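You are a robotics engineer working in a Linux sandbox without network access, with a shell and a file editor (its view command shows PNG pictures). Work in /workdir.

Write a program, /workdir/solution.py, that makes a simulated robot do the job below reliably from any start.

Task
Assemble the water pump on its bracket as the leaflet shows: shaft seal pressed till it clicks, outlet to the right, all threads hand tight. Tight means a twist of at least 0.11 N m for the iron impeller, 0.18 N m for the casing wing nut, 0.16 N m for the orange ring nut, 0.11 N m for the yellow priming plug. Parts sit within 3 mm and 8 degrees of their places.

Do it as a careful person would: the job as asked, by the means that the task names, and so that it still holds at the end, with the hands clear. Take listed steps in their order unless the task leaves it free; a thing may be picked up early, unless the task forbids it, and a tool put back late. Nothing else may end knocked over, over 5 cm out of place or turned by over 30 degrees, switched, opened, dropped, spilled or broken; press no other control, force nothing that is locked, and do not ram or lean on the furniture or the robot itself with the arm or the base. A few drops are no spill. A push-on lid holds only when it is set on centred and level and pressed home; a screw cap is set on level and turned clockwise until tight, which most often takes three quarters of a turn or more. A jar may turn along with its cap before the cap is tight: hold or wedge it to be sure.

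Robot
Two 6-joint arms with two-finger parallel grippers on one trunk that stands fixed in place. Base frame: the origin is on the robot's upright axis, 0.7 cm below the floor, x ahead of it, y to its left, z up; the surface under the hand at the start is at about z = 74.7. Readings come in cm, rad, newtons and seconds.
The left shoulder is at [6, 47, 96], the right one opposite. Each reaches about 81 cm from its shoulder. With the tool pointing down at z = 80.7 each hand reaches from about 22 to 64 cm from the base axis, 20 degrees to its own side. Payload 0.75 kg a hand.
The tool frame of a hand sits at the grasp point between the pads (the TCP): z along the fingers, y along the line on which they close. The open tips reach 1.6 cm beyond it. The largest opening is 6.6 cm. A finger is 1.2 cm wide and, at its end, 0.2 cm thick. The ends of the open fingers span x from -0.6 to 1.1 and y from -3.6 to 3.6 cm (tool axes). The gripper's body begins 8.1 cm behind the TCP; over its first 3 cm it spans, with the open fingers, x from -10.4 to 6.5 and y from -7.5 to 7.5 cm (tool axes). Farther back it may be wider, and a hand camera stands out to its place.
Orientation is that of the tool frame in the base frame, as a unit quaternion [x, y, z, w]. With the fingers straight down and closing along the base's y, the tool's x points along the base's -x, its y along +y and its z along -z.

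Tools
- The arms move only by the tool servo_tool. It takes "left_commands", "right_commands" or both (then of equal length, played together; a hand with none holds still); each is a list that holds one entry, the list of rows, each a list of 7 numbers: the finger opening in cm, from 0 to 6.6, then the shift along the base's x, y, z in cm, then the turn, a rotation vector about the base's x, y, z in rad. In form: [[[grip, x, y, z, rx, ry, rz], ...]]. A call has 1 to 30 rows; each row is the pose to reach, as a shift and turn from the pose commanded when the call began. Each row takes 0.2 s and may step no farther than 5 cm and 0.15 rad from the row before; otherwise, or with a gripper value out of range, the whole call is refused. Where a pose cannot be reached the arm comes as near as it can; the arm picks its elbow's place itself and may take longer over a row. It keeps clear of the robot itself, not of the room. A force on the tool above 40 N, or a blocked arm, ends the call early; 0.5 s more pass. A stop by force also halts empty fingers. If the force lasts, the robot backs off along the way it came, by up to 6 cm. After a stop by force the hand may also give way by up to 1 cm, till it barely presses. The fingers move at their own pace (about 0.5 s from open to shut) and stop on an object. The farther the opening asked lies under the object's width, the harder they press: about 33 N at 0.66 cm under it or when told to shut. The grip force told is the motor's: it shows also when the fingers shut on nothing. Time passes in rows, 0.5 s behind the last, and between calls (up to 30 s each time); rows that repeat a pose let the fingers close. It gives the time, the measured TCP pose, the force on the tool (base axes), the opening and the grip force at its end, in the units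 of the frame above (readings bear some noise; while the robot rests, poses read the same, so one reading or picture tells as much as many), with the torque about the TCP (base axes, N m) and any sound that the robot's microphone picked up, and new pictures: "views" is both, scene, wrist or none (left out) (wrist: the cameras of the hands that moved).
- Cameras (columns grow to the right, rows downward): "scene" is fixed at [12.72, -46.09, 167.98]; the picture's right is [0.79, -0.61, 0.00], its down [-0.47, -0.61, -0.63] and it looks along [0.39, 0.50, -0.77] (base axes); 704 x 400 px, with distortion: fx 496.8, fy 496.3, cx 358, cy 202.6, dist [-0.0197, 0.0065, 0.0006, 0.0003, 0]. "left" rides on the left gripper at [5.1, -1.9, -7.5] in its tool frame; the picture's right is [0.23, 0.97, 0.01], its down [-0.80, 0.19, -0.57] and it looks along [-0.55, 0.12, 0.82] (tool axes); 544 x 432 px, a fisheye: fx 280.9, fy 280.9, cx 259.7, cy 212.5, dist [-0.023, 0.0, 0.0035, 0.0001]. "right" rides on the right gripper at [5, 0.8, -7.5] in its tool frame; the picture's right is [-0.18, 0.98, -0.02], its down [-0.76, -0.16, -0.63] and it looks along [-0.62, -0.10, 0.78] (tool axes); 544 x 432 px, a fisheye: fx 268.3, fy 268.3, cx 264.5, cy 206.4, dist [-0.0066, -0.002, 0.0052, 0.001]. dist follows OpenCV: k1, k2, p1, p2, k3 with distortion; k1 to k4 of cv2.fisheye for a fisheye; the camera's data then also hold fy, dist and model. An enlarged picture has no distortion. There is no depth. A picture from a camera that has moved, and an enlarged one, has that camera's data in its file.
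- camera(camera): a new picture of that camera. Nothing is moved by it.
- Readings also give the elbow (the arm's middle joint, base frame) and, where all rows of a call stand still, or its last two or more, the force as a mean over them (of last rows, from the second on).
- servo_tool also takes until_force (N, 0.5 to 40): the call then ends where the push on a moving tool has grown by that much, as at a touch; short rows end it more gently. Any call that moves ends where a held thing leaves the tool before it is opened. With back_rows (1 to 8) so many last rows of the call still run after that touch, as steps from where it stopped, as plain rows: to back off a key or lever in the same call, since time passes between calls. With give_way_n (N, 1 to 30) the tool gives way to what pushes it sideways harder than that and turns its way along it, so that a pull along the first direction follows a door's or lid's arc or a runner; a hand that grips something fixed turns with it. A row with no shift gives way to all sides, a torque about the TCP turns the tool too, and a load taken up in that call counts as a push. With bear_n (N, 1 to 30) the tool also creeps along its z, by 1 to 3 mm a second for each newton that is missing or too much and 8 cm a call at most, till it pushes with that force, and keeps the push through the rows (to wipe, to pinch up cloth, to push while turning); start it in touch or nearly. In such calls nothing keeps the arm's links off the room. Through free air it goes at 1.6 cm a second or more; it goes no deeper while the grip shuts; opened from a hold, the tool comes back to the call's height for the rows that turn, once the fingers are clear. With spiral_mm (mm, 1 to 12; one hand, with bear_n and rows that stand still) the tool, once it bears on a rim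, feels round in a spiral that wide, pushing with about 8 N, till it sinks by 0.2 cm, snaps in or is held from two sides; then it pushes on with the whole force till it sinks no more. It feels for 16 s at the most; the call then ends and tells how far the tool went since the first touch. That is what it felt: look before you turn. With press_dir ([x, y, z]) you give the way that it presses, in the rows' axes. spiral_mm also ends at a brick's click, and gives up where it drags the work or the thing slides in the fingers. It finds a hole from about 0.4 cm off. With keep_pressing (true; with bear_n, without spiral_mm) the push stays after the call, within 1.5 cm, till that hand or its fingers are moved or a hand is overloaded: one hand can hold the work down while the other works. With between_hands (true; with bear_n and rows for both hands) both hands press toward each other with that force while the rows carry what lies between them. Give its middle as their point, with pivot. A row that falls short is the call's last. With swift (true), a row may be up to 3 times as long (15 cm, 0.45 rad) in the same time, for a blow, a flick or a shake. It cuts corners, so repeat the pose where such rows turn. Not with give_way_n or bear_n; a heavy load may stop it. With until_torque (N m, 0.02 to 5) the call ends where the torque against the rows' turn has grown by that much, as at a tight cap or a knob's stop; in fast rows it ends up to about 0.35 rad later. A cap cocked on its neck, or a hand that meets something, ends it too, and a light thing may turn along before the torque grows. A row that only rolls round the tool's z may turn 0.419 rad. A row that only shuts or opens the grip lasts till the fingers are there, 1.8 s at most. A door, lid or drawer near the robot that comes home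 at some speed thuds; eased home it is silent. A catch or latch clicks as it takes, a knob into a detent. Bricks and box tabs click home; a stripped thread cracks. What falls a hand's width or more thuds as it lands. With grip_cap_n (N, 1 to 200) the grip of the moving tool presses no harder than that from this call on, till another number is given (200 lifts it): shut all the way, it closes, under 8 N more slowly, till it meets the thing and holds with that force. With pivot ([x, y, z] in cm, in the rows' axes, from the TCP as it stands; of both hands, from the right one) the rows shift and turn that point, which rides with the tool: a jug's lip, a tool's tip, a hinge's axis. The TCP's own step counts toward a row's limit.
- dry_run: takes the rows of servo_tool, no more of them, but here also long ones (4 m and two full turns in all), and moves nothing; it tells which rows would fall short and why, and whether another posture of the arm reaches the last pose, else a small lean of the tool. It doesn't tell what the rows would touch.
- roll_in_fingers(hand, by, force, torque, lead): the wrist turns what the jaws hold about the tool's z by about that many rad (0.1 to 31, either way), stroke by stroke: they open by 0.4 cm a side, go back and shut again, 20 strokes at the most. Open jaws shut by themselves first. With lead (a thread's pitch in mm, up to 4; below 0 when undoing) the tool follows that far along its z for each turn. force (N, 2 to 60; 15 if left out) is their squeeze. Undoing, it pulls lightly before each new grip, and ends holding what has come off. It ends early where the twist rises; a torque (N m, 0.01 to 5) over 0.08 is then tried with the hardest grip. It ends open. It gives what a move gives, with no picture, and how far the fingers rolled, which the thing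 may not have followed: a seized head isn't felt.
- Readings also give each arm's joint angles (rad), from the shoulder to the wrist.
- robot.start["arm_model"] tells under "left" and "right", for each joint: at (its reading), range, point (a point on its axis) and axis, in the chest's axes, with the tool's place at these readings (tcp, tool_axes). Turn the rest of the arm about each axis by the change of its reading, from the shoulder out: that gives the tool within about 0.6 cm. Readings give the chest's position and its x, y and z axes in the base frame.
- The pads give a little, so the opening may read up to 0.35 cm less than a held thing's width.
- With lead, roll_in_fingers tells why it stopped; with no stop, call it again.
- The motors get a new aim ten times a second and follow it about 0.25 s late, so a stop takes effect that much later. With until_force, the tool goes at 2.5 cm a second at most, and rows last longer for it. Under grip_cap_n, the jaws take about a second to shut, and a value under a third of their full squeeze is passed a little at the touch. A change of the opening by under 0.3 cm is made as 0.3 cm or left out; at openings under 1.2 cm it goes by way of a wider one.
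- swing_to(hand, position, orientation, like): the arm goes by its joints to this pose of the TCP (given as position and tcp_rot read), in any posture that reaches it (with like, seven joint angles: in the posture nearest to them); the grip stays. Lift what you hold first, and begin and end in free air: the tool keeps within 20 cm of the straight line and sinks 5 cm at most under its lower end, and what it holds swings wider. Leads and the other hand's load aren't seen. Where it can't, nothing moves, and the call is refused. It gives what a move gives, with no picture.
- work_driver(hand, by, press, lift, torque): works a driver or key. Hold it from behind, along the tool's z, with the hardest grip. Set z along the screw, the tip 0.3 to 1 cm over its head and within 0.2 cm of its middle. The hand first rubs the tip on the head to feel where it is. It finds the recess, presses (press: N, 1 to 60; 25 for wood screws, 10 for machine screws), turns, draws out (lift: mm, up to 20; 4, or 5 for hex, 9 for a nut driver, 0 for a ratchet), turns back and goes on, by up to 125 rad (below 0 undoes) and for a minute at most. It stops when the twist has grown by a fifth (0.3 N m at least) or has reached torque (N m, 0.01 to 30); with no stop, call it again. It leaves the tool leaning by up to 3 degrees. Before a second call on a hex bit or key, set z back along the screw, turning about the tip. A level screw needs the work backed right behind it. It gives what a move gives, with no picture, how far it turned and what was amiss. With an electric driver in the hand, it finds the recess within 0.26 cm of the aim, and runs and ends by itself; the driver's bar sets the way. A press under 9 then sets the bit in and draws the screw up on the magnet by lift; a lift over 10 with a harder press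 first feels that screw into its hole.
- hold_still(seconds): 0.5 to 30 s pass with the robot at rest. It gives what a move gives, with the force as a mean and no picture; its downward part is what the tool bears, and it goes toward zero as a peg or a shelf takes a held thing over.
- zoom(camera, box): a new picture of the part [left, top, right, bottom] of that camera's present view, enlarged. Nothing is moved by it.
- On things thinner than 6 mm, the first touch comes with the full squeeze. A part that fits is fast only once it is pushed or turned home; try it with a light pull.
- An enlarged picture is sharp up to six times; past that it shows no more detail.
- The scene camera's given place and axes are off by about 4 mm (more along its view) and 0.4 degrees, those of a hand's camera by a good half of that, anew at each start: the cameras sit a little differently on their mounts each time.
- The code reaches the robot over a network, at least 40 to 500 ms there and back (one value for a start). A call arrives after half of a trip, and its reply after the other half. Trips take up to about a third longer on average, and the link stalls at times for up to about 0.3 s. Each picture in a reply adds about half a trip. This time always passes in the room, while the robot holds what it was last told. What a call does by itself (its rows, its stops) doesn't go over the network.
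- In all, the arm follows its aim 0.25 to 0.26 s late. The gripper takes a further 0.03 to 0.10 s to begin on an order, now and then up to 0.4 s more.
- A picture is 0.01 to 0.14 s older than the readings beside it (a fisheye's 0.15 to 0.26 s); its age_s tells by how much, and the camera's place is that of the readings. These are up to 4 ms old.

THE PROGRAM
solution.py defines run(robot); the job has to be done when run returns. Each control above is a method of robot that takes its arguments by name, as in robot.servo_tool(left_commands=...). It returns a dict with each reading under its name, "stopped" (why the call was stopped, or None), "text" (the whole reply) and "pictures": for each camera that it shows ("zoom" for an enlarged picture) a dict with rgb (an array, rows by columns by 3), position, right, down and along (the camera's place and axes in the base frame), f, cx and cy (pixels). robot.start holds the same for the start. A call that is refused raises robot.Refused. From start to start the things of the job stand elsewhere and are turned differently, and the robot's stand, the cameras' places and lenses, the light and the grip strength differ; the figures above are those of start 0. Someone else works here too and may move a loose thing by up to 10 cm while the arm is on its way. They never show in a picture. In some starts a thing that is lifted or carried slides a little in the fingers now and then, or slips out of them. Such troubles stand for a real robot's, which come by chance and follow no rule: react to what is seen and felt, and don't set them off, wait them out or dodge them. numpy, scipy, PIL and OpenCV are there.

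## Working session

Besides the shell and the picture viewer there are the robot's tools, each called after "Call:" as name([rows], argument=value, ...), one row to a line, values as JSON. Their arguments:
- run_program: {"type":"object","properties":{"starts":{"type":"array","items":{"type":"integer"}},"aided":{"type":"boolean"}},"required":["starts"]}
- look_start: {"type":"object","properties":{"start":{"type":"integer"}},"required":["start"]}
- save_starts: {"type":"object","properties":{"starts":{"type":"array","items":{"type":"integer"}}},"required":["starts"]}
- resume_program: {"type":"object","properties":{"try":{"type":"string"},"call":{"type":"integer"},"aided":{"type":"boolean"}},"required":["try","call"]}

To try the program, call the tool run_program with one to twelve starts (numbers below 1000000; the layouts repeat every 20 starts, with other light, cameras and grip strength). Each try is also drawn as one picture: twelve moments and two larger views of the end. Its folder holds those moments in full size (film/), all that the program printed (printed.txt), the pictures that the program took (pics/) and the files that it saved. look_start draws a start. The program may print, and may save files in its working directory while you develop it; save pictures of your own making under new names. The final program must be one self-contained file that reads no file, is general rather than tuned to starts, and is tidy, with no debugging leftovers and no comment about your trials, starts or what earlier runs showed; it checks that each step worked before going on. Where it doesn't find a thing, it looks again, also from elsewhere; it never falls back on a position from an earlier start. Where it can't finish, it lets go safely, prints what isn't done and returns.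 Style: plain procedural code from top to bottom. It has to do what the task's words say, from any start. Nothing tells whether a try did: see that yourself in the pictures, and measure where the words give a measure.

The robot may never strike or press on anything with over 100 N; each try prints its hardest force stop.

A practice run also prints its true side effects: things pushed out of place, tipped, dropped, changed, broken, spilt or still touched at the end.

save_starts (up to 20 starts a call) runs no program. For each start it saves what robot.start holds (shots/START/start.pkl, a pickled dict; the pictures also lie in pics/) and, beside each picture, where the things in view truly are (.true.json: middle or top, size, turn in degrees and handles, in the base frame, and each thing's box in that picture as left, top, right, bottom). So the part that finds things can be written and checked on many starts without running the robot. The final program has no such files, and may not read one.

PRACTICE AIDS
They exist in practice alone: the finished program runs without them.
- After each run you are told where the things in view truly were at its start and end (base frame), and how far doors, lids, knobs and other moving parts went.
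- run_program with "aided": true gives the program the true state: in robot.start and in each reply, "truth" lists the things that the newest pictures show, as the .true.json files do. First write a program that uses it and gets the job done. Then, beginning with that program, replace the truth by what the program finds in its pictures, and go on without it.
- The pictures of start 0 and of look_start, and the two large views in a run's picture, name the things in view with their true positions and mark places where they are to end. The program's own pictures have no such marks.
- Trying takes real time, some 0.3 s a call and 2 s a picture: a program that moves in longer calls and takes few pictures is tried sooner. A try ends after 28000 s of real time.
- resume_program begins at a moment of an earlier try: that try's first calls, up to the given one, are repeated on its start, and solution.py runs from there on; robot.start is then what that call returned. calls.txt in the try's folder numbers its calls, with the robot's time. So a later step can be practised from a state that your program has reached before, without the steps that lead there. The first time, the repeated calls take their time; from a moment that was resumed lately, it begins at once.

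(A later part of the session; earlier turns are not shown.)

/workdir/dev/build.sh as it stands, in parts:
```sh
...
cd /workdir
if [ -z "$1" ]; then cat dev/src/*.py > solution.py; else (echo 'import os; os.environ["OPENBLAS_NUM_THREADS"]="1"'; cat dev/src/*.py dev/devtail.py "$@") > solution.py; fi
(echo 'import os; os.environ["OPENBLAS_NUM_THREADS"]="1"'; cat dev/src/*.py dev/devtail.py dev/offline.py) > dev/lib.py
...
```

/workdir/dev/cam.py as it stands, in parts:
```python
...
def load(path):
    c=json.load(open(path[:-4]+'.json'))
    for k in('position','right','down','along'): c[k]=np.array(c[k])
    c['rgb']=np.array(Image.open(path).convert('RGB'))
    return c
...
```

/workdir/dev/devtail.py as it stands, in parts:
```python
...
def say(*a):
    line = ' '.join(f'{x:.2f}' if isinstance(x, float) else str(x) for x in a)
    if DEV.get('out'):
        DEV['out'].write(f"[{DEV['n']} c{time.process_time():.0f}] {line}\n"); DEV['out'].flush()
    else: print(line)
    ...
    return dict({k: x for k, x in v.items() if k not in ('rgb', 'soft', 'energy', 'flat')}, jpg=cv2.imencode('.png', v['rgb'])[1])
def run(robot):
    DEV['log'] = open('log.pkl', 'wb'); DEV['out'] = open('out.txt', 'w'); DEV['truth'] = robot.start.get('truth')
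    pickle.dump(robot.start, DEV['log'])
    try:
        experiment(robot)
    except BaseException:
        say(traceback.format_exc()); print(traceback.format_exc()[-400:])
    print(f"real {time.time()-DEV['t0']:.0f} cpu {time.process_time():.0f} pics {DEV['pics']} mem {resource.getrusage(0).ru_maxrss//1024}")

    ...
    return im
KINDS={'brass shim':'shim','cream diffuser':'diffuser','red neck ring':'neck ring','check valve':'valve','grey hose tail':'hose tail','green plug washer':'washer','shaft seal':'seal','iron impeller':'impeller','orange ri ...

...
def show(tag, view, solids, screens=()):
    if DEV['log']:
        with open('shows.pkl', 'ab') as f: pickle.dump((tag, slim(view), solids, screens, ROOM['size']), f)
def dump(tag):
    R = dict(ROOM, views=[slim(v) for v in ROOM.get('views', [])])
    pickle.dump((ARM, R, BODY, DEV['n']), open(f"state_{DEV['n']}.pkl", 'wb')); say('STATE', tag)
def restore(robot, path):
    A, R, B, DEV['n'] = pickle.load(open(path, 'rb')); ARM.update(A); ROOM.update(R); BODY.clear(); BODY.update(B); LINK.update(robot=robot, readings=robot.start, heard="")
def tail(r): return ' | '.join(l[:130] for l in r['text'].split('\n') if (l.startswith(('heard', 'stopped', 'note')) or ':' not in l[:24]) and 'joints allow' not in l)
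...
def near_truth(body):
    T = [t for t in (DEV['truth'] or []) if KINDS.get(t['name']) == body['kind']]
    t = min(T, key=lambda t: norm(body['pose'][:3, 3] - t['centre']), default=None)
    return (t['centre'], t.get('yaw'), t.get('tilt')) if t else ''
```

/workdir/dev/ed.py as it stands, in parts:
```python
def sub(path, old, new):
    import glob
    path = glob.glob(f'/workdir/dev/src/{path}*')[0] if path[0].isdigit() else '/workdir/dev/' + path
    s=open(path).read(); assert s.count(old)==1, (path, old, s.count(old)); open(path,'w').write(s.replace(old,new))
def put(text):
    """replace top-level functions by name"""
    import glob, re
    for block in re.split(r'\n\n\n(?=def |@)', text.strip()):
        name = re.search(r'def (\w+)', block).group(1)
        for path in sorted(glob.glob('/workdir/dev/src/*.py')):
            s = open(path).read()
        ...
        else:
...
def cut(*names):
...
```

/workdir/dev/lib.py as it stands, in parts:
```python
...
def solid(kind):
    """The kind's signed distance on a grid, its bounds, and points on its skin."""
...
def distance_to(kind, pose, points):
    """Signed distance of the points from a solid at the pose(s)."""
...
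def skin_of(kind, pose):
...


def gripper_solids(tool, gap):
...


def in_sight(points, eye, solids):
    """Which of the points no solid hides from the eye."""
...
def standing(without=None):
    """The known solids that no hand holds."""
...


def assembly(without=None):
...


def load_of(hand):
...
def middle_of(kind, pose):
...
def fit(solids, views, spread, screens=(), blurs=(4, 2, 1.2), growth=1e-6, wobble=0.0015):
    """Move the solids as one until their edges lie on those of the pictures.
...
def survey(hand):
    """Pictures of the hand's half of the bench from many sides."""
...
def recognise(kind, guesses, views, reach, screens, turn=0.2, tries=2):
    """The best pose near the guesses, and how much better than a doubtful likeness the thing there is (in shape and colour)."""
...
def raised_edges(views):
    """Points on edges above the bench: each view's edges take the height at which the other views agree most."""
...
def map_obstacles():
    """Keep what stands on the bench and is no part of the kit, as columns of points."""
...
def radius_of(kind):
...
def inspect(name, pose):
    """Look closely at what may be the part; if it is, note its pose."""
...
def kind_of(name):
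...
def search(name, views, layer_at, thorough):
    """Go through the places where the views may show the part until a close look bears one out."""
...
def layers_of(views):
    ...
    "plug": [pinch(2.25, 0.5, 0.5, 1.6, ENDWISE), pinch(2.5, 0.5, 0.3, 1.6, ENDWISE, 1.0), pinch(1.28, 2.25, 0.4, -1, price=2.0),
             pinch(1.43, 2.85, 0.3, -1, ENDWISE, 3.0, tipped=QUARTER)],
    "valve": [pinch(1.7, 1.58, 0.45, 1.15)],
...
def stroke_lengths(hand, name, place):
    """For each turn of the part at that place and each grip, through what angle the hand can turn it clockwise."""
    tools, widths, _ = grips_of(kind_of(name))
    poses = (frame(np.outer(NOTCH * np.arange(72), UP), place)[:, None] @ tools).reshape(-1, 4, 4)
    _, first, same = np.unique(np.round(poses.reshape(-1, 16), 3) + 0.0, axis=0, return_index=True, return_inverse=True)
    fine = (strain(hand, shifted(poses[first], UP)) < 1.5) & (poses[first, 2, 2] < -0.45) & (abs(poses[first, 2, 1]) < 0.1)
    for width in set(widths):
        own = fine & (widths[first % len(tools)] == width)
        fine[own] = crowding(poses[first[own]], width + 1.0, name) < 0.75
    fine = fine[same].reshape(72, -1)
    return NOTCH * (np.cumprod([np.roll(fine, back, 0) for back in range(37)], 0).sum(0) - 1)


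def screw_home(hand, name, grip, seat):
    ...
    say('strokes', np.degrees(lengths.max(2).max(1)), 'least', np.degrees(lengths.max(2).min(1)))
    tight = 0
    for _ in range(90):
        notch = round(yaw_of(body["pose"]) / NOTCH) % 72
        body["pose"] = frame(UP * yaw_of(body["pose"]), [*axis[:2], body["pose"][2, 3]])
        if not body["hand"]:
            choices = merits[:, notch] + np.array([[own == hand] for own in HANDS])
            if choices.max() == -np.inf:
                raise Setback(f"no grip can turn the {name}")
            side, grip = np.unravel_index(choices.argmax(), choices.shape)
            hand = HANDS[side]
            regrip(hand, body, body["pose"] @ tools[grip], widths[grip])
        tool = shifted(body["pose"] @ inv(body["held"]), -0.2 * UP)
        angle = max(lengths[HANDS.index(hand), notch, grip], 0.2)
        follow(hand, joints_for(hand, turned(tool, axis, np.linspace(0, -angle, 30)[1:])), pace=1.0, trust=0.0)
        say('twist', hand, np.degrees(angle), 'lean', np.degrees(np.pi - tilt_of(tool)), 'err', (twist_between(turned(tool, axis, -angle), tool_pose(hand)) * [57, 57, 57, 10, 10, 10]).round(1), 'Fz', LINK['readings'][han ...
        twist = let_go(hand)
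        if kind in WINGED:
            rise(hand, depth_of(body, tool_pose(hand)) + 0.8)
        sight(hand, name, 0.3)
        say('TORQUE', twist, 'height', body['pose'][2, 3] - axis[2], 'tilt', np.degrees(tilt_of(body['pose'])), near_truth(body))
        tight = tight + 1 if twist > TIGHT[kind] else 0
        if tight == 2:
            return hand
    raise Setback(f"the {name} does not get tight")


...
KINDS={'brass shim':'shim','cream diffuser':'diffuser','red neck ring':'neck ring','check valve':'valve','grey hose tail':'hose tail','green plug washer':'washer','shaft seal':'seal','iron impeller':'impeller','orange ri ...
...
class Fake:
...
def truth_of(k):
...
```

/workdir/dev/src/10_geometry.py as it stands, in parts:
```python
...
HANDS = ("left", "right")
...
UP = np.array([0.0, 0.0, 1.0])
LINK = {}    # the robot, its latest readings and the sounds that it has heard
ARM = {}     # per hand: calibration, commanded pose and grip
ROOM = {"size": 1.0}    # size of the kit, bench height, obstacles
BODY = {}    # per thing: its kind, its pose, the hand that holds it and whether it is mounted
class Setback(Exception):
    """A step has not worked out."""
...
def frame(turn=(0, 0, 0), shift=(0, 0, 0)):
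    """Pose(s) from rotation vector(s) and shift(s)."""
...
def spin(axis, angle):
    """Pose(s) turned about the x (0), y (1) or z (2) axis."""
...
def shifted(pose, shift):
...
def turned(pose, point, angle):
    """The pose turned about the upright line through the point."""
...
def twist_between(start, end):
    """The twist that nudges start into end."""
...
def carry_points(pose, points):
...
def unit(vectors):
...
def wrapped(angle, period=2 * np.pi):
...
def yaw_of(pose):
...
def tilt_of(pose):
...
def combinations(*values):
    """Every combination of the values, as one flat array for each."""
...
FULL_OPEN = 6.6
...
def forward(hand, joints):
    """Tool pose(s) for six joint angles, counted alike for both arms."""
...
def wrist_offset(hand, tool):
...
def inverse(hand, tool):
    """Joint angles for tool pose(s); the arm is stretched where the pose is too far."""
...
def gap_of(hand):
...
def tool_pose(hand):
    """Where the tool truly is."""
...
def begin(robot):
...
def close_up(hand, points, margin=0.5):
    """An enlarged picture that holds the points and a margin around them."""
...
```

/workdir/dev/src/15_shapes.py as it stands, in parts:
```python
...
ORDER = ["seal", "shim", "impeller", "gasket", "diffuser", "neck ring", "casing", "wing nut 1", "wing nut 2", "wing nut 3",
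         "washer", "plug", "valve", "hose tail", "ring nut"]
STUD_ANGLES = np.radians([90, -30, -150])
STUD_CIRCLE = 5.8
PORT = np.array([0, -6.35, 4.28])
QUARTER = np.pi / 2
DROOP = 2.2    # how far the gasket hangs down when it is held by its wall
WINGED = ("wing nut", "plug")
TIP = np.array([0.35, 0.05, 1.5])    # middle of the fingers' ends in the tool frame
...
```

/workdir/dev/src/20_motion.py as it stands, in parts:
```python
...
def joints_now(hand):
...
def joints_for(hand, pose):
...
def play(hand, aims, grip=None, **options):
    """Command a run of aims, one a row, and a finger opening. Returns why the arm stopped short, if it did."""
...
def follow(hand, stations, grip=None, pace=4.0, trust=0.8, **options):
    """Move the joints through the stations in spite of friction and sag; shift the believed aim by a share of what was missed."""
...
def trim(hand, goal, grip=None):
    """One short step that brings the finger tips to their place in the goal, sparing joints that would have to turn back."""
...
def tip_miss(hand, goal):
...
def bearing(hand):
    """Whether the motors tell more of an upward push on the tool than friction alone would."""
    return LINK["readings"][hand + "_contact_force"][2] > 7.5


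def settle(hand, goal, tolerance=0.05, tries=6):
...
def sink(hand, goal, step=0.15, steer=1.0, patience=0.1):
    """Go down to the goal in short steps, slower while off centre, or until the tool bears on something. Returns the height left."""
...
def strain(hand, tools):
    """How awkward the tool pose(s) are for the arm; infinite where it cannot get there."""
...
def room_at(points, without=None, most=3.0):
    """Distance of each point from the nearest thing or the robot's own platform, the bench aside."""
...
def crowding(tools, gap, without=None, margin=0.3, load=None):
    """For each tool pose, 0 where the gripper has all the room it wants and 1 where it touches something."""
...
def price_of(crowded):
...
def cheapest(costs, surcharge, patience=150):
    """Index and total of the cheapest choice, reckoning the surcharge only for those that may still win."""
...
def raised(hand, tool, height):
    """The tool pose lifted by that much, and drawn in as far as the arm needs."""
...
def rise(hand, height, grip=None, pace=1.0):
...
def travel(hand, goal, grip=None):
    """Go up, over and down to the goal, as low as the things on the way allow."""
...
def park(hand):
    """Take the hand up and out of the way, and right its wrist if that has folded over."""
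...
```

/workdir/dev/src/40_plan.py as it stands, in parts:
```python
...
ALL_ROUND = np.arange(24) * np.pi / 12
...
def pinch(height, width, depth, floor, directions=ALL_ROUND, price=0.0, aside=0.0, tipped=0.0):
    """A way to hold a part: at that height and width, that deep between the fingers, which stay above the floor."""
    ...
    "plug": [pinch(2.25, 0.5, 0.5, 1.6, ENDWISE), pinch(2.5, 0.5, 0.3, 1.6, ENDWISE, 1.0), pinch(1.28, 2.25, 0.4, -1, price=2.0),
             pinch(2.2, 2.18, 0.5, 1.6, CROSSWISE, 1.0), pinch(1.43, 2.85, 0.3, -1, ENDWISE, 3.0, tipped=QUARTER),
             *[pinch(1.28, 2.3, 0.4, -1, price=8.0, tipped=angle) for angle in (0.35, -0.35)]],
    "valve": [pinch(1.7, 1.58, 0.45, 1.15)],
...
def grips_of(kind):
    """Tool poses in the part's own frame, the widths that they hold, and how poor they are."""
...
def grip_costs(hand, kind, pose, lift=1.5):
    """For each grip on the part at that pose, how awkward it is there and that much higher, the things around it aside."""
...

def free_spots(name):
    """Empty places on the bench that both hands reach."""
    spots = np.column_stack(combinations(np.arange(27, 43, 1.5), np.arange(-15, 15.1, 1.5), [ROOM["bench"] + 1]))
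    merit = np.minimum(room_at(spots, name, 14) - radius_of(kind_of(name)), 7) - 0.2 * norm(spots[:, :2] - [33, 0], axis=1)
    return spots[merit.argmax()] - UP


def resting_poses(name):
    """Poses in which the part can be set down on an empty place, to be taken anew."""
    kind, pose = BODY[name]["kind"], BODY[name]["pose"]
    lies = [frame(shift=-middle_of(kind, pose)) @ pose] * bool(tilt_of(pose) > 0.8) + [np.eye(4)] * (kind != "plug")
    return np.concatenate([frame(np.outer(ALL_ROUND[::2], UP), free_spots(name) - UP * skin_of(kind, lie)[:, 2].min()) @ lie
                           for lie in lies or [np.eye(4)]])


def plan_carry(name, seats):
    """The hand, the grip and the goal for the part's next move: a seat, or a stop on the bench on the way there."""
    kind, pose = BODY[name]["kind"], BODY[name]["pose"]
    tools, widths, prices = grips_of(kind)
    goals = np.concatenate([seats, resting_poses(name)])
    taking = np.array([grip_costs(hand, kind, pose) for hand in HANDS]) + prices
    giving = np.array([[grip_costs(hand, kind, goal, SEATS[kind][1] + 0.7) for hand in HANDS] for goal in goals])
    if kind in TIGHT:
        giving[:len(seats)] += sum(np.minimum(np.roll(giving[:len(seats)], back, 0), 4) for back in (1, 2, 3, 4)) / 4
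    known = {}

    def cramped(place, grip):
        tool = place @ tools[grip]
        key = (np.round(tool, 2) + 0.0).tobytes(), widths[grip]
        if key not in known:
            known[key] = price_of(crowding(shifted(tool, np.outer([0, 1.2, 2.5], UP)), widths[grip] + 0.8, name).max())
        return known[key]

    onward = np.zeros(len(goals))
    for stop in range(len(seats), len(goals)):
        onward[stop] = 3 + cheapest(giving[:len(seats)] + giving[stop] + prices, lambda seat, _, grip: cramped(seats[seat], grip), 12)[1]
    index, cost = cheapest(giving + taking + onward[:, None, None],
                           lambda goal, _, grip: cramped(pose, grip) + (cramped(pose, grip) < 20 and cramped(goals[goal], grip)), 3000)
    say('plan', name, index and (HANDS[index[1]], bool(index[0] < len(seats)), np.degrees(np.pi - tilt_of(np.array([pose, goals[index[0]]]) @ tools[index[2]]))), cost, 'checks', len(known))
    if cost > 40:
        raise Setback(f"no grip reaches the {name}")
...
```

```bash
cd /workdir/dev; cat > t.py <<'E'
from ed import *
sub('40',''', tipped=QUARTER),
             *[pinch(1.28, 2.3, 0.4, -1, price=8.0, tipped=angle) for angle in (0.35, -0.35)]],''',''', tipped=QUARTER)],''')
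put('''
def free_spots(name):
    """The best empty place on the bench that both hands reach."""
    spots = np.column_stack(combinations(np.arange(29, 43, 1.5), np.arange(-15, 15.1, 1.5), [ROOM["bench"] + 1]))
    merit = np.minimum(room_at(spots, name, 14) - radius_of(kind_of(name)), 7) - 0.2 * norm(spots[:, :2] - [34, 0], axis=1)
    return spots[merit.argmax()] - UP


def resting_poses(name):
    """Poses in which the part can be set down on an empty place, to be taken anew."""
    kind, pose = BODY[name]["kind"], BODY[name]["pose"]
    lies = ([frame(shift=-middle_of(kind, pose)) @ pose] * bool(tilt_of(pose) > 0.8) + [np.eye(4)] * (kind != "plug")
            + [spin(0, 1.7), spin(0, -1.7)] * bool(tilt_of(pose) > 2.3))
    spot = free_spots(name)
    return np.concatenate([frame(np.outer(ALL_ROUND[::2], UP), spot - UP * skin_of(kind, lie)[:, 2].min()) @ lie
                           for lie in lies or [np.eye(4)]])


def plan_carry(name, seats, askew=0.0):
    """The part's next move, to a seat or to a stop on the bench: its cost, the hand, the grip and its width, and the goal."""
    kind, lying = BODY[name]["kind"], BODY[name]["pose"]
    pose = turned(lying, middle_of(kind, lying), askew)
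    tools, widths, prices = grips_of(kind)
    goals = np.concatenate([seats, resting_poses(name)])
    ends = np.concatenate([shifted(seats, 0.7 * SEATS[kind][2] * UP), goals[len(seats):]])
    taking = np.array([grip_costs(hand, kind, pose) for hand in HANDS]) + prices
    giving = np.array([[grip_costs(hand, kind, goal, SEATS[kind][1] + 0.7) for hand in HANDS] for goal in goals])
    if kind in TIGHT:
        giving[:len(seats)] += sum(np.minimum(np.roll(giving[:len(seats)], back, 0), 4) for back in (1, 2, 3, 4)) / 4
    known = {}

    def cramped(place, grip):
        tool = place @ tools[grip]
        key = (np.round(tool, 2) + 0.0).tobytes(), widths[grip]
        if key not in known:
            known[key] = price_of(crowding(shifted(tool, np.outer([0, 1.2, 2.5], UP)), widths[grip] + 0.8, name).max())
            if known[key] < 20:
                known[key] += 6 * (1 - in_sight(skin_of(kind, place)[::9] + UP / 2, carry_points(tool, [5, 0, -7.5]) + UP,
                                                standing(name)).mean()) ** 2
        return known[key]

    onward = np.zeros(len(goals))
    for stop in range(len(seats), len(goals)):
        cost = cheapest(giving[:len(seats)] + giving[stop] + prices, lambda seat, _, grip: cramped(ends[seat], grip), 12)[1]
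        onward[stop] = 3 + min(cost, 12 + 2 * tilt_of(goals[stop]))
    index, cost = cheapest(giving + taking + onward[:, None, None],
                           lambda goal, _, grip: cramped(pose, grip) + (cramped(pose, grip) < 20 and cramped(ends[goal], grip)), 3000)
    say('plan', name, askew, index and (HANDS[index[1]], bool(index[0] < len(seats)), np.degrees(np.pi - tilt_of(np.array([pose, goals[index[0]]]) @ tools[index[2]])).round(), widths[index[2]].round(1)), cost, 'checks', len(known))
    goal, side, grip = index or (0, 0, 0)
    return cost + 20 * abs(askew), HANDS[side], inv(lying) @ pose @ tools[grip], widths[grip] + 2 * abs(askew), goals[goal]


def choose_move(name, seats):
    """Plan the part's next move; one that lies awkwardly on its side may be gripped askew."""
    move = plan_carry(name, seats)
    if move[0] > 20 and tilt_of(BODY[name]["pose"]) > 0.3:
        move = min([move, *(plan_carry(name, seats, askew) for askew in (0.2, -0.2, 0.45, -0.45))], key=itemgetter(0))
    if move[0] > 55:
        raise Setback(f"no grip reaches the {name}")
    return move[1:]
''')
E
python3 t.py; sed -i 's/free_spots/free_spot/g' src/*.py
cat > src/45_handle.py <<'E'


# ---------------------------------------------------------------- taking and setting down

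STIFFNESS = np.array([43.0, 265, 600, 600, 600, 600])    # of the joints, in N m per rad


def squeeze(hand, opening):
    play(hand, [ARM[hand]["aim"]] * 2, opening)


def same_turn(kind, pose, like):
    """The pose turned about the part's own axis, as far as that changes nothing, to be nearest the other one."""
    turn = inv(pose) @ like
    angle = np.arctan2(turn[1, 0] - turn[0, 1], turn[0, 0] + turn[1, 1])
    return pose @ spin(2, angle - wrapped(angle, 2 * np.pi if kind == "casing" else np.pi if kind in WINGED else 1e-6))


def sway_of(view, screen):
    """How far from its known place the pump shows in this picture."""
    return fit(assembly(), [view], np.repeat([0.001, 0.08], 3), [screen], (6, 3, 1.5))[0]


def sight(hand, name, reach, on_pump=False):
    """Measure anew where the part is. Returns whether it was seen."""
    body = BODY[name]
    kind, old = body["kind"], body["pose"]
    view = close_up(hand, skin_of(kind, old), reach + 0.6 + on_pump)
    if on_pump:
        view["pose"] = inv(sway_of(view, (kind, old))) @ view["pose"]
    guesses = turned(old, middle_of(kind, old), np.arange(-3, 5) * np.pi / 8 if kind in WINGED else 0.0)
    pose, likeness = recognise(kind, guesses, [view], [reach, reach, 0.25 if on_pump else 0.12], standing(name))
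    if not on_pump or likeness < -0.1: say('sight', name, twist_between(old, same_turn(kind, pose, old)) * [57, 57, 57, 10, 10, 10], likeness)
    show('sight', view, [(kind, pose)], standing(name))
    if likeness > -0.15:
        body["pose"] = same_turn(kind, pose, old)
    return likeness > -0.15


def levelled(pose):
    """The pose stood upright if it nearly is."""
    return frame(UP * yaw_of(pose), pose[:3, 3]) if tilt_of(pose) < 0.08 else pose


def depth_of(body, tool):
    """How far the finger tips are below the top of the part."""
    return skin_of(body["kind"], body["pose"])[:, 2].max() - carry_points(tool, TIP)[2]


def take(hand, name, grip, width):
    """Go to the part, grip it and lift it."""
    body = BODY[name]
    kind = body["kind"]
    above = depth_of(body, body["pose"] @ grip) + 0.6
    travel(hand, raised(hand, levelled(body["pose"]) @ grip, above + 1.2), width + 1.0)
    for reach, height in ((0.8, above), (0.25, min(above, 0.45))):
        if not sight(hand, name, reach):
            raise Setback(f"the {name} is not where it was")
        goal = levelled(body["pose"]) @ grip
        sink(hand, shifted(goal, height * UP), 0.5)
        settle(hand, shifted(goal, height * UP), 0.08)
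    thin = solid(kind)["high"][2] < 0.7 and kind != "gasket"
    left = sink(hand, shifted(goal, -(0.05 + 0.15 * thin) * UP), 0.2)
    say('at grip', left, tip_miss(hand, goal) * 10, LINK['readings'][hand + '_contact_force'][2])
    squeeze(hand, width - 0.25 if kind == "neck ring" else 0)
    say('gap', gap_of(hand), width, LINK['readings'][hand + '_gripper_force'])
    if not 0.3 * width < gap_of(hand) < width + 0.3:
        raise Setback(f"the fingers have missed the {name}")
    held = inv(tool_pose(hand)) @ levelled(body["pose"])
    if "force" in rise(hand, 2.5):
        raise Setback(f"the {name} does not come up")
    body.update(hand=hand, held=held)
    if kind != "gasket":
        watch(hand)


def drooping(pose, tool):
    """The pose that the limp gasket takes between the fingers and the flange."""
    tip = carry_points(tool, TIP)
    arm = (tip - pose[:3, 3]) * [1, 1, 0]
    drop = np.clip((pose - BODY["bracket"]["pose"])[2, 3], 0, DROOP)
    return frame(np.cross(arm, UP) * drop / (2 * arm @ arm), tip) @ frame(shift=-tip) @ pose


def watch(hand, seat=None):
    """Measure how the part sits in the fingers and, given its seat, where that is from this posture."""
    body, tool = load_of(hand), tool_pose(hand)
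    kind, pose = body["kind"], tool @ body["held"]
    view = close_up(hand, np.vstack([skin_of(kind, pose), skin_of(kind, pose if seat is None else seat)]), 1.0)
    if kind == "gasket":
        found, likeness = recognise(kind, drooping(pose, tool), [view], [0.5, 0.5, 0.12], assembly(), 0.02)
        found = shifted(pose, (found - drooping(pose, tool))[:3, 3] * [1, 1, 0])
    else:
        found, likeness = recognise(kind, pose, [view], [0.3, 0.3, 0.3], assembly(), 0.1)
        if likeness < -0.05:
            hinge = tool @ frame(shift=TIP)
            guesses = [turned(hinge @ spin(1, tilt) @ inv(hinge) @ pose, hinge[:3, 3], turn)
                       for tilt, turn in zip(*combinations(np.arange(-0.8, 0.9, 0.2), [-0.35, 0, 0.35]))]
            found, likeness = max((found, likeness), recognise(kind, guesses, [view], [0.8, 0.8, 0.8], assembly(), 0.15, 4),
                                  key=itemgetter(1))
        found = same_turn(kind, fit([(kind, found)], [view], np.repeat([0.05, 0.1], 3), assembly(), (2, 1.2))[0] @ found, pose)
    play_left = max(distance_to(*finger, skin_of(kind, found)).min() for finger in gripper_solids(tool, gap_of(hand))[:2])
    change = twist_between(body['held'], inv(tool) @ found) * [57, 57, 57, 10, 10, 10]; show('watch', view, [(kind, found)], assembly())
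    if seat is None or likeness < -0.25 or play_left > 0.45: say('watch', change.round(1), likeness, play_left)
    if likeness < -0.25 or play_left > 0.45 or gap_of(hand) < 0.15:
        raise Setback(f"the {kind} is not seen in the fingers")
    body.update(pose=found, held=inv(tool) @ found)
    if seat is None:
        return None
    seen = sway_of(view, (kind, found)) @ seat
    say('watch', change.round(1), likeness, 'sway', ((seen - seat)[:3, 3] * 10).round(1), 'off', (twist_between(seen, found) * [57, 57, 57, 10, 10, 10]).round(1))
    if kind == "plug" and (found - seen)[2, 3] > 1.1:
        place = shifted(BODY["washer"]["pose"], (seen - seat)[:3, 3])
        washer, likeness = recognise("washer", place, [view], [0.4, 0.4, 0.05], [*assembly("washer"), (kind, found)], 0.03)
        say('washer', (washer - place)[:3, 3] * 10, likeness); show('watch', view, [('washer', washer)], [(kind, found)])
        if likeness < -0.25 or norm((washer - place)[:2, 3]) > 0.25:
            raise Setback("the washer has shifted")
        seen = shifted(seen, (washer - place)[:3, 3] * [0.6, 0.6, 0])
    return seen


def let_go(hand, opening=None):
    """Open the fingers. Returns the clockwise twist that they bore, by how far the wrist springs on."""
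    body, before = load_of(hand), tool_pose(hand)
    if body:
        body.update(hand=None, pose=before @ body["held"])
    squeeze(hand, FULL_OPEN if body and body["kind"] == "neck ring" else opening or gap_of(hand) + 1.0)
    return -WRIST_STIFFNESS * twist_between(before, tool_pose(hand))[2]


def set_down(hand, goal):
    body = load_of(hand)
    tool = goal @ inv(body["held"])
    travel(hand, raised(hand, tool, 1.2))
    sink(hand, shifted(tool, -0.3 * UP), 0.25, 0.3)
    let_go(hand)
    rise(hand, depth_of(body, tool_pose(hand)) + 2)


def insert(hand, name, seat):
    """Lower the held part over its guide until it is down and centred."""
    body = BODY[name]
    _, height, enough = np.multiply(SEATS[body["kind"]], ROOM["size"])

    def tool_for(above):
        tool = shifted(seen, above * UP) @ inv(body["held"])
        if tool[2, 2] > -0.25 or norm(wrist_offset(hand, tool)) > 60 or crowding(shifted(tool, UP), gap_of(hand), name) > 1.2:
            raise Setback(f"the {name} has turned in the fingers")
        return tool

    seen = seat
    travel(hand, raised(hand, tool_for(0), height + 1.5))
    seen = watch(hand, seat)
    for attempt in range(14):
        follow(hand, joints_for(hand, tool_for(height + 0.8)), pace=1.0)
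        sink(hand, tool_for(height + 0.35), 0.3)
        seen = shifted(watch(hand, seat), spin(2, 2.4 * attempt)[:3, 0] * 0.015 * max(attempt - 3, 0) * (height > enough))
        settle(hand, tool_for(height + 0.2), 0.05, 8)
        say('aligned', (tip_miss(hand, tool_for(height)) * 10).round(1))
        if sink(hand, tool_for(max(height - 0.35, 0)), 0.15, 0.7) < 0.1:
            sink(hand, tool_for(-0.2), 0.3, 0.4)
        say('down', (tip_miss(hand, tool_for(0)) * 10).round(1), LINK['readings'][hand + '_contact_force'])
        seen = watch(hand, seat)
        *aside, height = (body["pose"] - seen)[:3, 3]
        if height < enough and (name not in CENTRED or norm(aside) < 0.07 + 0.01 * attempt):
            return
    raise Setback(f"the {name} does not go on")


def press_home(hand):
    """Bear down on the held part harder and harder until it is heard to snap in."""
    aim, joints, tip = ARM[hand]["aim"], joints_now(hand), frame(shift=TIP)
    levers = twist_between(forward(hand, joints) @ tip, forward(hand, joints + 1e-4 * np.eye(6)) @ tip)[:, 5] / 1e-2
    for force in range(4, 45, 3):
        if snapped() or play(hand, [forward(hand, inverse(hand, aim) - force * levers / STIFFNESS)] * 3):
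            break
        say('press', LINK['readings'][hand + '_contact_force'])
    play(hand, aim)
    if not snapped():
        raise Setback("the seal has not clicked")


def snapped():
    return "snap" in LINK["heard"] or "click" in LINK["heard"]


def nudge_gasket(seat):
    """Push the gasket off the lip: set the shut fingers beside it where it stands out, and open them."""
    body = BODY["gasket"]
    tools, _, prices = grips_of("gasket")
    off = (body["pose"] - seat)[:3, 3] * [1, 1, 0]
    outward = unit((carry_points(seat @ tools, [TIP])[:, 0] - seat[:3, 3]) * [1, 1, 0])
    goals = shifted(seat @ tools, outward * (0.8 + norm(off)) + 0.06 * UP)
    costs = np.array([grip_costs(hand, "gasket", seat) for hand in HANDS]) + prices + 30 * (1 - outward @ unit(off))
    index, cost = cheapest(costs, lambda _, grip: price_of(crowding(shifted(goals[grip], 0.4 * UP), 1.2, "gasket")))
    if cost > 25:
        raise Setback("no finger gets beside the gasket")
    hand, goal = HANDS[index[0]], goals[index[1]]
    travel(hand, raised(hand, goal, 1.5), 0)
    sink(hand, goal, 0.3)
    for _ in range(8):
        if norm(tip_miss(hand, goal) * [1, 1, 2]) > 0.12:
            trim(hand, goal)
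    say('nudge', hand, off * 10, cost, tip_miss(hand, goal) * 10)
    squeeze(hand, 1.0 + 2 * norm(off))
    squeeze(hand, 0)
    rise(hand, 5, FULL_OPEN / 4)
    return hand
E
cat > src/50_screw.py <<'E'


# ---------------------------------------------------------------- threads

NOTCH = np.pi / 36    # strokes are planned in steps of this angle
WRIST_STIFFNESS = 10.0    # N m per rad
TIGHT = {"impeller": 0.15, "wing nut": 0.25, "plug": 0.2, "ring nut": 0.3}    # N m, with a margin over what is asked


def free_opening(kind):
    """The opening at which the fingers can turn round the part."""
    return grips_of(kind)[1][abs(grips_of(kind)[0][:, 2, 1]) < 0.1].max() + 1.0


def stroke_lengths(hand, name, place):
    """For each turn of the part at that place and each grip, through what angle the hand can turn it clockwise."""
    tools, widths, _ = grips_of(kind_of(name))
    poses = (frame(np.outer(NOTCH * np.arange(72), UP), place + 0.1 * UP)[:, None] @ tools).reshape(-1, 4, 4)
    _, first, same = np.unique(np.round(poses.reshape(-1, 16), 3) + 0.0, axis=0, return_index=True, return_inverse=True)
    fine = (strain(hand, shifted(poses[first], UP)) < 1.5) & (poses[first, 2, 2] < -0.52) & (abs(poses[first, 2, 1]) < 0.1)
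    fine[fine] = crowding(poses[first[fine]], free_opening(kind_of(name)), name) < 0.8
    for width in set(widths):
        own = fine & (widths[first % len(tools)] == width)
        fine[own] = crowding(poses[first[own]], width, name) < 0.8
    fine = fine[same].reshape(72, -1)
    return NOTCH * (np.cumprod([np.roll(fine, back, 0) for back in range(37)], 0).sum(0) - 1)


def regrip(hand, body, goal, width):
    """Shut the fingers anew on a part that sits on its thread. Returns whether they hold it as they should."""
    opening = free_opening(body["kind"])
    if norm(tip_miss(hand, goal)) > 1.5:
        travel(hand, raised(hand, goal, depth_of(body, goal) + 1), opening)
    else:
        start, end = tool_pose(hand), shifted(goal, 0.25 * UP)
        joints = np.linspace(inverse(hand, start), inverse(hand, end), 20)
        tips = np.linspace(carry_points(shifted(start, 0.2 * UP), TIP), carry_points(end, TIP), 20)
        way = shifted(forward(hand, joints), tips - carry_points(forward(hand, joints), [TIP])[:, 0])
        follow(hand, joints_for(hand, way), opening, trust=0.6)
    sink(hand, shifted(goal, 0.15 * UP), 0.5)
    settle(hand, goal, 0.13, 5)
    squeeze(hand, 0)
    if abs(gap_of(hand) - width + 0.1) < 0.4:
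        body.update(hand=hand, held=inv(goal) @ body["pose"])
    else:
        say('REGRIP failed', gap_of(hand), width, tip_miss(hand, goal) * 10)
        squeeze(hand, opening)
    return body["hand"] == hand


def stroke(hand, body, angle, pace):
    """Turn the held part clockwise about its upright axis and let go. Returns the twist that it stood, and whether it held up the hand."""
    axis, gap = body["pose"][:3, 3], gap_of(hand)
    way = turned(shifted(body["pose"] @ inv(body["held"]), -0.2 * UP), axis, np.linspace(0, -angle, 30))
    stopped = follow(hand, joints_for(hand, way[1:]), pace=pace, trust=0.0, until_torque=TIGHT[body["kind"]])
    say('twist', hand, round(np.degrees(angle)), 'lean', round(np.degrees(np.pi - tilt_of(way[0]))), 'err', (twist_between(way[-1], tool_pose(hand)) * [57, 57, 57, 10, 10, 10]).round(1), 'Fz', LINK['readings'][hand + '_contact_force'][2], 'Mz', LINK['readings'][hand + '_moment'][2], 'gap', gap, gap_of(hand))
    held_up = "torque" in stopped or abs(gap_of(hand) - gap) > 0.35
    twist = let_go(hand, free_opening(body["kind"]))
    body["pose"] = frame(UP * yaw_of(body["pose"]), axis)
    return twist, held_up


def screw_home(hand, name, seat):
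    """Turn the part down its thread, stroke by stroke, until it is tight. Returns the hand that did it."""
    body, axis = BODY[name], seat[:3, 3]
    kind = body["kind"]
    tools, widths, prices = grips_of(kind)
    lengths = np.array([stroke_lengths(own, name, axis) for own in HANDS])
    merits = np.where(lengths > 0, lengths - 0.5 * prices - 2 * (np.pi - tilt_of(tools)) ** 2, -np.inf)
    say('strokes', np.degrees(lengths.max(2).max(1)), 'least', np.degrees(lengths.max(2).min(1)))
    firm = unseen = 0
    for _ in range(100):
        height, notch = body["pose"][2, 3] - axis[2], round(yaw_of(body["pose"]) / NOTCH) % 72
        body["pose"] = frame(UP * yaw_of(body["pose"]), axis + height * UP)
        if body["hand"]:
            side, grip = HANDS.index(hand), norm(tools - inv(body["held"]), axis=(1, 2)).argmin()
        else:
            choices = merits[:, notch] + np.array([[own == hand] for own in HANDS])
            if choices.max() == -np.inf:
                raise Setback(f"no grip can turn the {name}")
            side, grip = np.unravel_index(choices.argmax(), choices.shape)
            hand = HANDS[side]
        if body["hand"] or regrip(hand, body, turned(body["pose"], axis, -0.05) @ tools[grip], widths[grip]):
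            slow = height < 0.3
            twist, held_up = stroke(hand, body, np.clip(lengths[side, notch, grip], 0.2, 1.6 if slow else 3.1), 0.5 if slow else 1.0)
            firm = firm + 2 if held_up or twist > 1.6 * TIGHT[kind] else firm + 1 if twist > TIGHT[kind] else 0
        if not sight(hand, name, 0.1, True):
            rise(hand, depth_of(body, tool_pose(hand)) + 1.5)
            unseen += not sight(hand, name, 0.3, True)
        say('TORQUE', twist, firm, 'height', body['pose'][2, 3] - axis[2], 'tilt', round(np.degrees(tilt_of(body['pose']))), 'yaw', round(np.degrees(yaw_of(body['pose']))), near_truth(body))
        if unseen > 1 or not on_guide(name):
            raise Setback(f"the {name} is not on its thread")
        if firm >= 2 and body["pose"][2, 3] - axis[2] < 0.15 + 0.04 * firm:
            return hand
    raise Setback(f"the {name} does not get tight")
E
cat > src/60_job.py <<'E'


# ---------------------------------------------------------------- the job

# per kind: height of its seat over the flange; how far above the seat it meets its guide; how far above it may come to rest
SEATS = {"seal": (0, 2.5, 0.6), "shim": (1.16, 1.34, 0.6), "impeller": (1.4, 1.14, 0.85), "gasket": (0, 2.2, 1.15),
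         "diffuser": (0, 2.8, 0.2), "neck ring": (3.2, 1.77, 0.5), "casing": (0.3, 5.7, 0.3), "wing nut": (4.6, 1.4, 1.15),
         "washer": (4.58, 0.1, 0.3), "plug": (3.75, 1.08, 0.62), "valve": (6.31, 0.72, 0.3), "hose tail": (7.33, 1.25, 0.3),
         "ring nut": (5.96, 4.03, 0.85)}
CENTRED = {"gasket": 0.1, "washer": 0.16}    # parts that nothing guides, and how far off centre they may lie


def seats_of(name):
    """The poses in which the part may end."""
    kind = kind_of(name)
    place = UP * SEATS[kind][0] + (PORT * [1, 1, 0] if kind in ("washer", "plug") else 0)
    if kind == "wing nut":
        place = carry_points(spin(2, STUD_ANGLES[int(name[-1]) - 1]), place + [STUD_CIRCLE, 0, 0])
    return BODY["bracket"]["pose"] @ frame(np.outer([0] if kind == "casing" else ALL_ROUND, UP), place * ROOM["size"])


def on_guide(name, reach=0.3):
    """Whether the part stands upright over its seat, as low as it gets by itself."""
    pose = BODY[name]["pose"]
    *aside, height = (pose - seats_of(name)[0])[:3, 3]
    return norm(aside) < reach and -0.5 < height < SEATS[kind_of(name)][2] + 0.1 and tilt_of(pose) < 0.25


def confirm(hand, name, seat):
    """Draw the hand back and see whether the part sits in its place."""
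    body = BODY[name]
    rise(hand, max(depth_of(body, tool_pose(hand)) + 2.5, 0.5))
    if not sight(hand, name, 0.4, True):
        raise Setback(f"the {name} is not seen in its place")
    say('SEATED', name, (twist_between(seat, body['pose']) * [57, 57, 0, 10, 10, 10]).round(1), near_truth(body))
    *aside, height = (body["pose"] - seat)[:3, 3]
    return norm(aside) < CENTRED.get(name, 0.25) and height < 0.3 and tilt_of(body["pose"]) < 0.025 + 0.1 * (name != "gasket")


def mount(name):
    """Take the part one move further: to a stop on the bench, or into its place, made fast and seen to sit there."""
    body, seat = BODY[name], seats_of(name)[0]
    kind, hand = body["kind"], min(HANDS, key=lambda hand: norm((tool_pose(hand) - seat)[:3, 3]))
    if not (kind in TIGHT and on_guide(name) or kind == "gasket" and on_guide(name, 0.7)):
        hand, grip, width, goal = choose_move(name, seats_of(name))
        take(hand, name, grip, width)
        if norm((goal - seat)[:3, 3]) > 1:
            set_down(hand, goal)
            return look_again(name)
        LINK["heard"] = ""
        insert(hand, name, goal)
    if kind == "seal":
        press_home(hand)
    if kind in TIGHT:
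        hand = screw_home(hand, name, seat)
    elif body["hand"]:
        let_go(hand)
    for _ in range(8):
        if confirm(hand, name, seat) or kind in TIGHT:
            return body.update(mounted=True, pose=frame(UP * yaw_of(body["pose"] if kind in WINGED else seat), seat[:3, 3]))
        if kind != "gasket" or not on_guide(name, 0.7):
            break
        hand = nudge_gasket(seat)
    raise Setback(f"the {name} does not sit in its place")


def look_again(name):
    """Forget the part unless a close look finds it where it is thought to be."""
    inspect(name, BODY.pop(name)["pose"])


def find_again(name):
    """Go over the whole bench again for a part that is not where it was thought to be."""
    for hand in HANDS:
        park(hand)
    views = survey("left") + survey("right")
    layer_at = layers_of(views)
    if not (search(name, views, layer_at, False) or search(name, views, layer_at, True)):
        raise Setback(f"the {name} is not to be seen")
    ROOM["edges"] = raised_edges(views)
    map_obstacles()


def clear_away(name):
    """Move a part that lies where the casing would be in the way of taking it."""
    hand, grip, width, goal = choose_move(name, np.zeros((0, 4, 4)))
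    take(hand, name, grip, width)
    set_down(hand, goal)
    look_again(name)


def overshadowed():
    casing = seats_of("casing")[0]
    return [name for name in ORDER[ORDER.index("casing") + 1:]
            if name in BODY and distance_to("casing", casing, BODY[name]["pose"][:3, 3] + 4 * UP) < 4]


def lay_down(hand, name):
    """Lift the held part off the pump and put it on the bench."""
    held = BODY[name]["held"]
    BODY[name]["pose"] = tool_pose(hand) @ held
    if not rise(hand, SEATS[kind_of(name)][1] + 1):
        places = resting_poses(name)
        tools = places @ inv(held)
        set_down(hand, places[np.argmin(strain(hand, tools) + tools[:, 2, 2] + 3 * crowding(tools, gap_of(hand), name) ** 2)])


def free_hands():
    """Put down what is held, unless it is on its thread, and draw both hands up."""
    for name, body in BODY.items():
        if body["hand"] and gap_of(body["hand"]) > 0.15 and not (body["kind"] in TIGHT and on_guide(name)):
            attempt(lay_down, body["hand"], name)
    for hand in HANDS:
        if load_of(hand) or tool_pose(hand)[2, 3] < ROOM["bench"] + 20:
            let_go(hand)
            rise(hand, 4)


def check_washer():
    """The washer lies loose until the plug is through it: see that it is still in its place."""
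    before = BODY["washer"]
    look_again("washer")
    if "washer" in BODY and on_guide("washer", 0.2):
        BODY["washer"] = before


def attempt(step, *arguments):
    """Carry out a step. Returns whether it worked."""
    try:
        step(*arguments)
    except (Setback, LINK["robot"].Refused) as trouble:
        say('SETBACK', trouble)
        return False
    return True


def assemble():
    """Mount the parts in the leaflet's order; after a setback, look where things are and try anew."""
    tries = dict.fromkeys(ORDER, 0)
    while left_over() and tries[left_over()[0]] < 12:
        name, step = left_over()[0], mount
        for other in overshadowed() * (name == "casing"):
            if tries[other] < 3:
                name, step = other, clear_away
        tries[name] += 1
        dump(name)
        if not ((name in BODY or attempt(find_again, name)) and attempt(step, name)):
            attempt(free_hands)
            if name in BODY:
                attempt(look_again, name)
            if name == "plug" and step is mount and not (name in BODY and on_guide(name)):
                attempt(check_washer)


def left_over():
    return [name for name in ORDER if not BODY.get(name, {}).get("mounted")]


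def run(robot):
    begin(robot)
    try:
        if any(attempt(take_stock) for _ in range(3)):
            assemble()
    finally:
        attempt(free_hands)
        for hand in HANDS:
            attempt(park, hand)
        print("Not mounted: " + ", ".join(left_over()) if left_over() else "The pump is assembled.")
E
python3 - <<'E'
import sys; sys.path.insert(0,'/workdir/dev')
from ed import *
sub('devtail.py','def run(robot):','_run = run\ndef run(robot):')
E
cat > e10.py <<'E'
def experiment(robot):
    _run(robot)
E
./b e10; sed -n 1,60p t9.py | head -50
```

```text
from lib import *
import tracemalloc
run=rundir('014_start103'); load_state(run)
print(rss()); tracemalloc.start()
def m(t): print(t,[x>>20 for x in tracemalloc.get_traced_memory()],rss(),'%.0f'%time.process_time()); tracemalloc.reset_peak()
V=[with_rgb(run,v) for v in ROOM['views']]; m('load')
F=[features_of(v) for v in V[:38]]; m('feat'); T=feature_tracks(V[:38],F,True); m('tr'); adjust_bundle(V[:38],*T); m('ba'); del F
likely_places("bracket", layers_of(V), True, 1); m('br')
raised_edges(V); m('edges')
L=layers_of(V)
for k in LOOKS: likely_places(k,L,True,5)
m('pl')
P=ROOM['obstacles'].data-UP*ROOM['bench']
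top=np.zeros((len(MAP_X),len(MAP_Y)),np.float32); np.maximum.at(top,tuple(((P[:,:2]-[MAP_X[0],MAP_Y[0]])/CELL).astype(int).clip(0,[467,851]).T),P[:,2]); top=cv2.dilate(top,np.ones((3,3)))
mont([cv2.applyColorMap(np.uint8(top.clip(0,12)*20),cv2.COLORMAP_TURBO)[::-1,::-1,::-1]],'m.png',1)
```

```bash
cd /workdir/dev; python3 - <<'E'
from ed import *
sub('40','min(cost, 12 + 2 * tilt_of(goals[stop]))','min(cost, 30 + 2 * tilt_of(goals[stop]))')
sub('45','for attempt in range(14)','for count in range(14)')
sub('45','2.4 * attempt)[:3, 0] * 0.015 * max(attempt - 3, 0)','2.4 * count)[:3, 0] * 0.015 * max(count - 3, 0)')
sub('45','0.01 * attempt','0.01 * count')
E
cat >> offline.py <<'E'
def fake_layout(k, plug_dir=0.0):
    begin(Fake(pickle.load(open(f'/workdir/shots/{k}/start.pkl', 'rb')))); BODY.clear(); T = truth_of(k); n = 0
    ROOM.update(size=1.0, bench=np.median([t['foot_top_z'][0] for t in T if 'foot_top_z' in t]), obstacles=KDTree(np.zeros((1, 3))))
    for t in T:
        kind = KINDS.get(t['name']); yaw = np.radians(t.get('yaw', 0) + 90)
        if 'spanner' in t['name']: ROOM['obstacles'] = KDTree(np.array(t['centre']) + np.column_stack(combinations([-1.5, 0, 1.5], [-1.5, 0, 1.5], np.arange(-4, 4.6))))
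        if not kind: continue
        R = spin(2, plug_dir) @ spin(1, QUARTER) if kind == 'plug' else spin(2, yaw)
        pose = frame(shift=t['centre']) @ R @ frame(shift=-(solid(kind)['low'] + solid(kind)['high']) / 2)
        n += kind == 'wing nut'
        BODY[kind + f' {n}' * (kind == 'wing nut')] = dict(kind=kind, pose=pose, hand=None, mounted=False)
        if kind == 'gasket':
            BODY['bracket'] = dict(kind='bracket', hand=None, mounted=True, pose=frame(UP * yaw, [*t['centre'][:2], ROOM['bench'] + 3.25]) @ frame(shift=[-9.2, 19.6, 0]))
E
./b e10; cat > t_plan.py <<'E'
from lib import *
import lib
lib.say=lambda *a:None
for k in map(int,sys.argv[1:]):
    fake_layout(k,k*1.0)
    if 'bracket' not in BODY: print(k,'no gasket'); continue
    out=[]; t0=time.time(); ov=overshadowed()
    for name in ORDER:
        kind=kind_of(name); seat=seats_of(name)[0]
        if name not in BODY: BODY[name]=dict(kind=kind,pose=frame(shift=free_spot(name)),hand=None,mounted=False)
        s=name[:4]+name[-1]*(kind!=name)+':'
        for hop in range(3):
            c,hand,grip,w,goal=plan_carry(name,seats_of(name)); s+=f'{hand[0]}{c:.0f}'
            if c>55 or norm((goal-seat)[:3,3])<1: break
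            BODY[name]['pose']=goal
        if kind in TIGHT:
            L=np.array([stroke_lengths(h,name,seat[:3,3]) for h in HANDS]); m=np.degrees(L.max(2))
            s+=f'({m.max(0).min():.0f}-{m.max():.0f})'
        if c>4 or hop or kind in TIGHT: out.append(s)
        BODY[name].update(mounted=True,pose=seat)
    print(k,BODY['bracket']['pose'][:2,3].round(),*out,ov,f'{time.time()-t0:.0f}s',flush=True)
E
(python3 t_plan.py 0 1 2 3 4 5 6 7 8 9 > o0 2>&1 & python3 t_plan.py 10 11 12 13 14 15 16 17 18 19 > o1 2>&1; wait); cat o0 o1
```

```text
0 [49.  2.] impe:l1(120-130) wing1:l0(180-180) wing2:r2(5-80) wing3:r1(90-160) plug:r17l5(55-140) ring:l2(125-135) [] 16s
1 [49.  8.] impe:l0(155-165) wing1:l0(180-180) wing2:r29l1(20-105) wing3:r1(180-180) plug:r5(45-125) ring:l1(155-165) ['wing nut 2'] 16s
2 [52. -8.] impe:l6r2(140-150) neck:l4 wing1:r1(30-105) wing2:r1(60-130) wing3:r1(180-180) plug:r11r4(180-180) ring:l4r1(140-150) [] 15s
3 [ 53. -18.] impe:l3r0(180-180) neck:l4r1 wing1:r1(90-160) wing2:r1(180-180) wing3:r0(180-180) plug:r7r4(180-180) ring:l4r0(180-180) [] 21s
4 [49. -6.] impe:l3(140-150) wing1:r1(50-115) wing2:r2(55-130) wing3:r0(180-180) plug:r9(180-180) ring:l4(140-150) ['wing nut 1', 'plug'] 15s
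5 [49. -8.] impe:l4r1(180-180) wing1:r1(60-135) wing2:r2(70-145) wing3:r0(180-180) plug:r7(180-180) ring:r1(175-180) [] 16s
6 [51. -7.] impe:l4(135-145) wing1:l3(35-100) wing2:r29(55-130) wing3:r0(180-180) plug:r4(180-180) ring:r1(135-145) ['wing nut 2'] 13s
7 [48. -0.] impe:l1(110-115) wing1:l1(75-150) wing2:r2(35-115) wing3:r0(165-180) plug:r10r6(180-180) ring:l2(115-125) ['plug'] 15s
8 [53.  0.] seal:r4 impe:l2(70-80) wing1:r22(45-120) wing2:r3(-5-60) wing3:r1(65-135) plug:l7(50-130) ring:l3(90-100) ['wing nut 1'] 9s
9 [51. -4.] impe:l3(120-130) wing1:l2(40-110) wing2:r1(45-120) wing3:r0(180-180) plug:r4(180-180) ring:r4(120-130) ['wing nut 1'] 13s
10 [52. -5.] impe:l4r1(115-125) wing1:r4(40-100) wing2:r1(35-115) wing3:r0(180-180) plug:r13r4(180-180) ring:l4r1(125-135) [] 15s
11 [47.  8.] impe:l2(180-180) neck:l30 wing1:l1(180-180) wing2:r4(45-125) wing3:r3(180-180) plug:l11l6(50-135) ring:l2(180-180) ['plug'] 19s
12 [49. -1.] seal:r6 impe:l2(105-115) wing1:r3(75-150) wing2:r2(15-95) wing3:r2(180-180) plug:l9r4(70-155) ring:l2(110-120) ['plug'] 14s
13 [ 53. -10.] impe:r1(145-155) diff:l3r0 casi:linf wing1:r1(40-115) wing2:r1(55-125) wing3:r0(180-180) plug:r6r4(180-180) hose:l3r0 ring:l9r1(145-155) [] 15s
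14 [52. -7.] impe:l6(130-140) casi:l5r1 wing1:r28(30-90) wing2:l4r1(60-130) wing3:r0(180-180) plug:r9r4(180-180) ring:r1(130-140) ['plug'] 15s
15 [56.  5.] seal:r5 shim:r5l2 impe:l2(80-90) wing1:l1(45-125) wing2:r7(-5-50) wing3:r2(45-120) plug:r4(20-95) ring:l3(90-100) [] 7s
16 [ 51. -11.] impe:l9(180-180) neck:l5r1 casi:l5r0 wing1:linf(55-135) wing2:r1(70-145) wing3:r0(180-180) plug:r6(180-180) ring:l5r1(160-170) ['plug', 'valve'] 16s
17 [52. -3.] impe:l3(95-105) wing1:r7(45-115) wing2:r2(10-95) wing3:r0(90-160) plug:linf(65-150) ring:l4(105-115) [] 10s
18 [51. -8.] impe:r1(140-150) diff:l4 neck:r10 wing1:r2(25-100) wing2:r1(65-140) wing3:r0(180-180) plug:r7r3(180-180) ring:l4r1(140-150) [] 15s
19 [ 47. -11.] impe:l4r0(180-180) wing1:r5(95-165) wing2:r2(180-180) wing3:r48(180-180) plug:r6r3(180-180) ring:r1(180-180) ['wing nut 1', 'wing nut 3'] 22s
```

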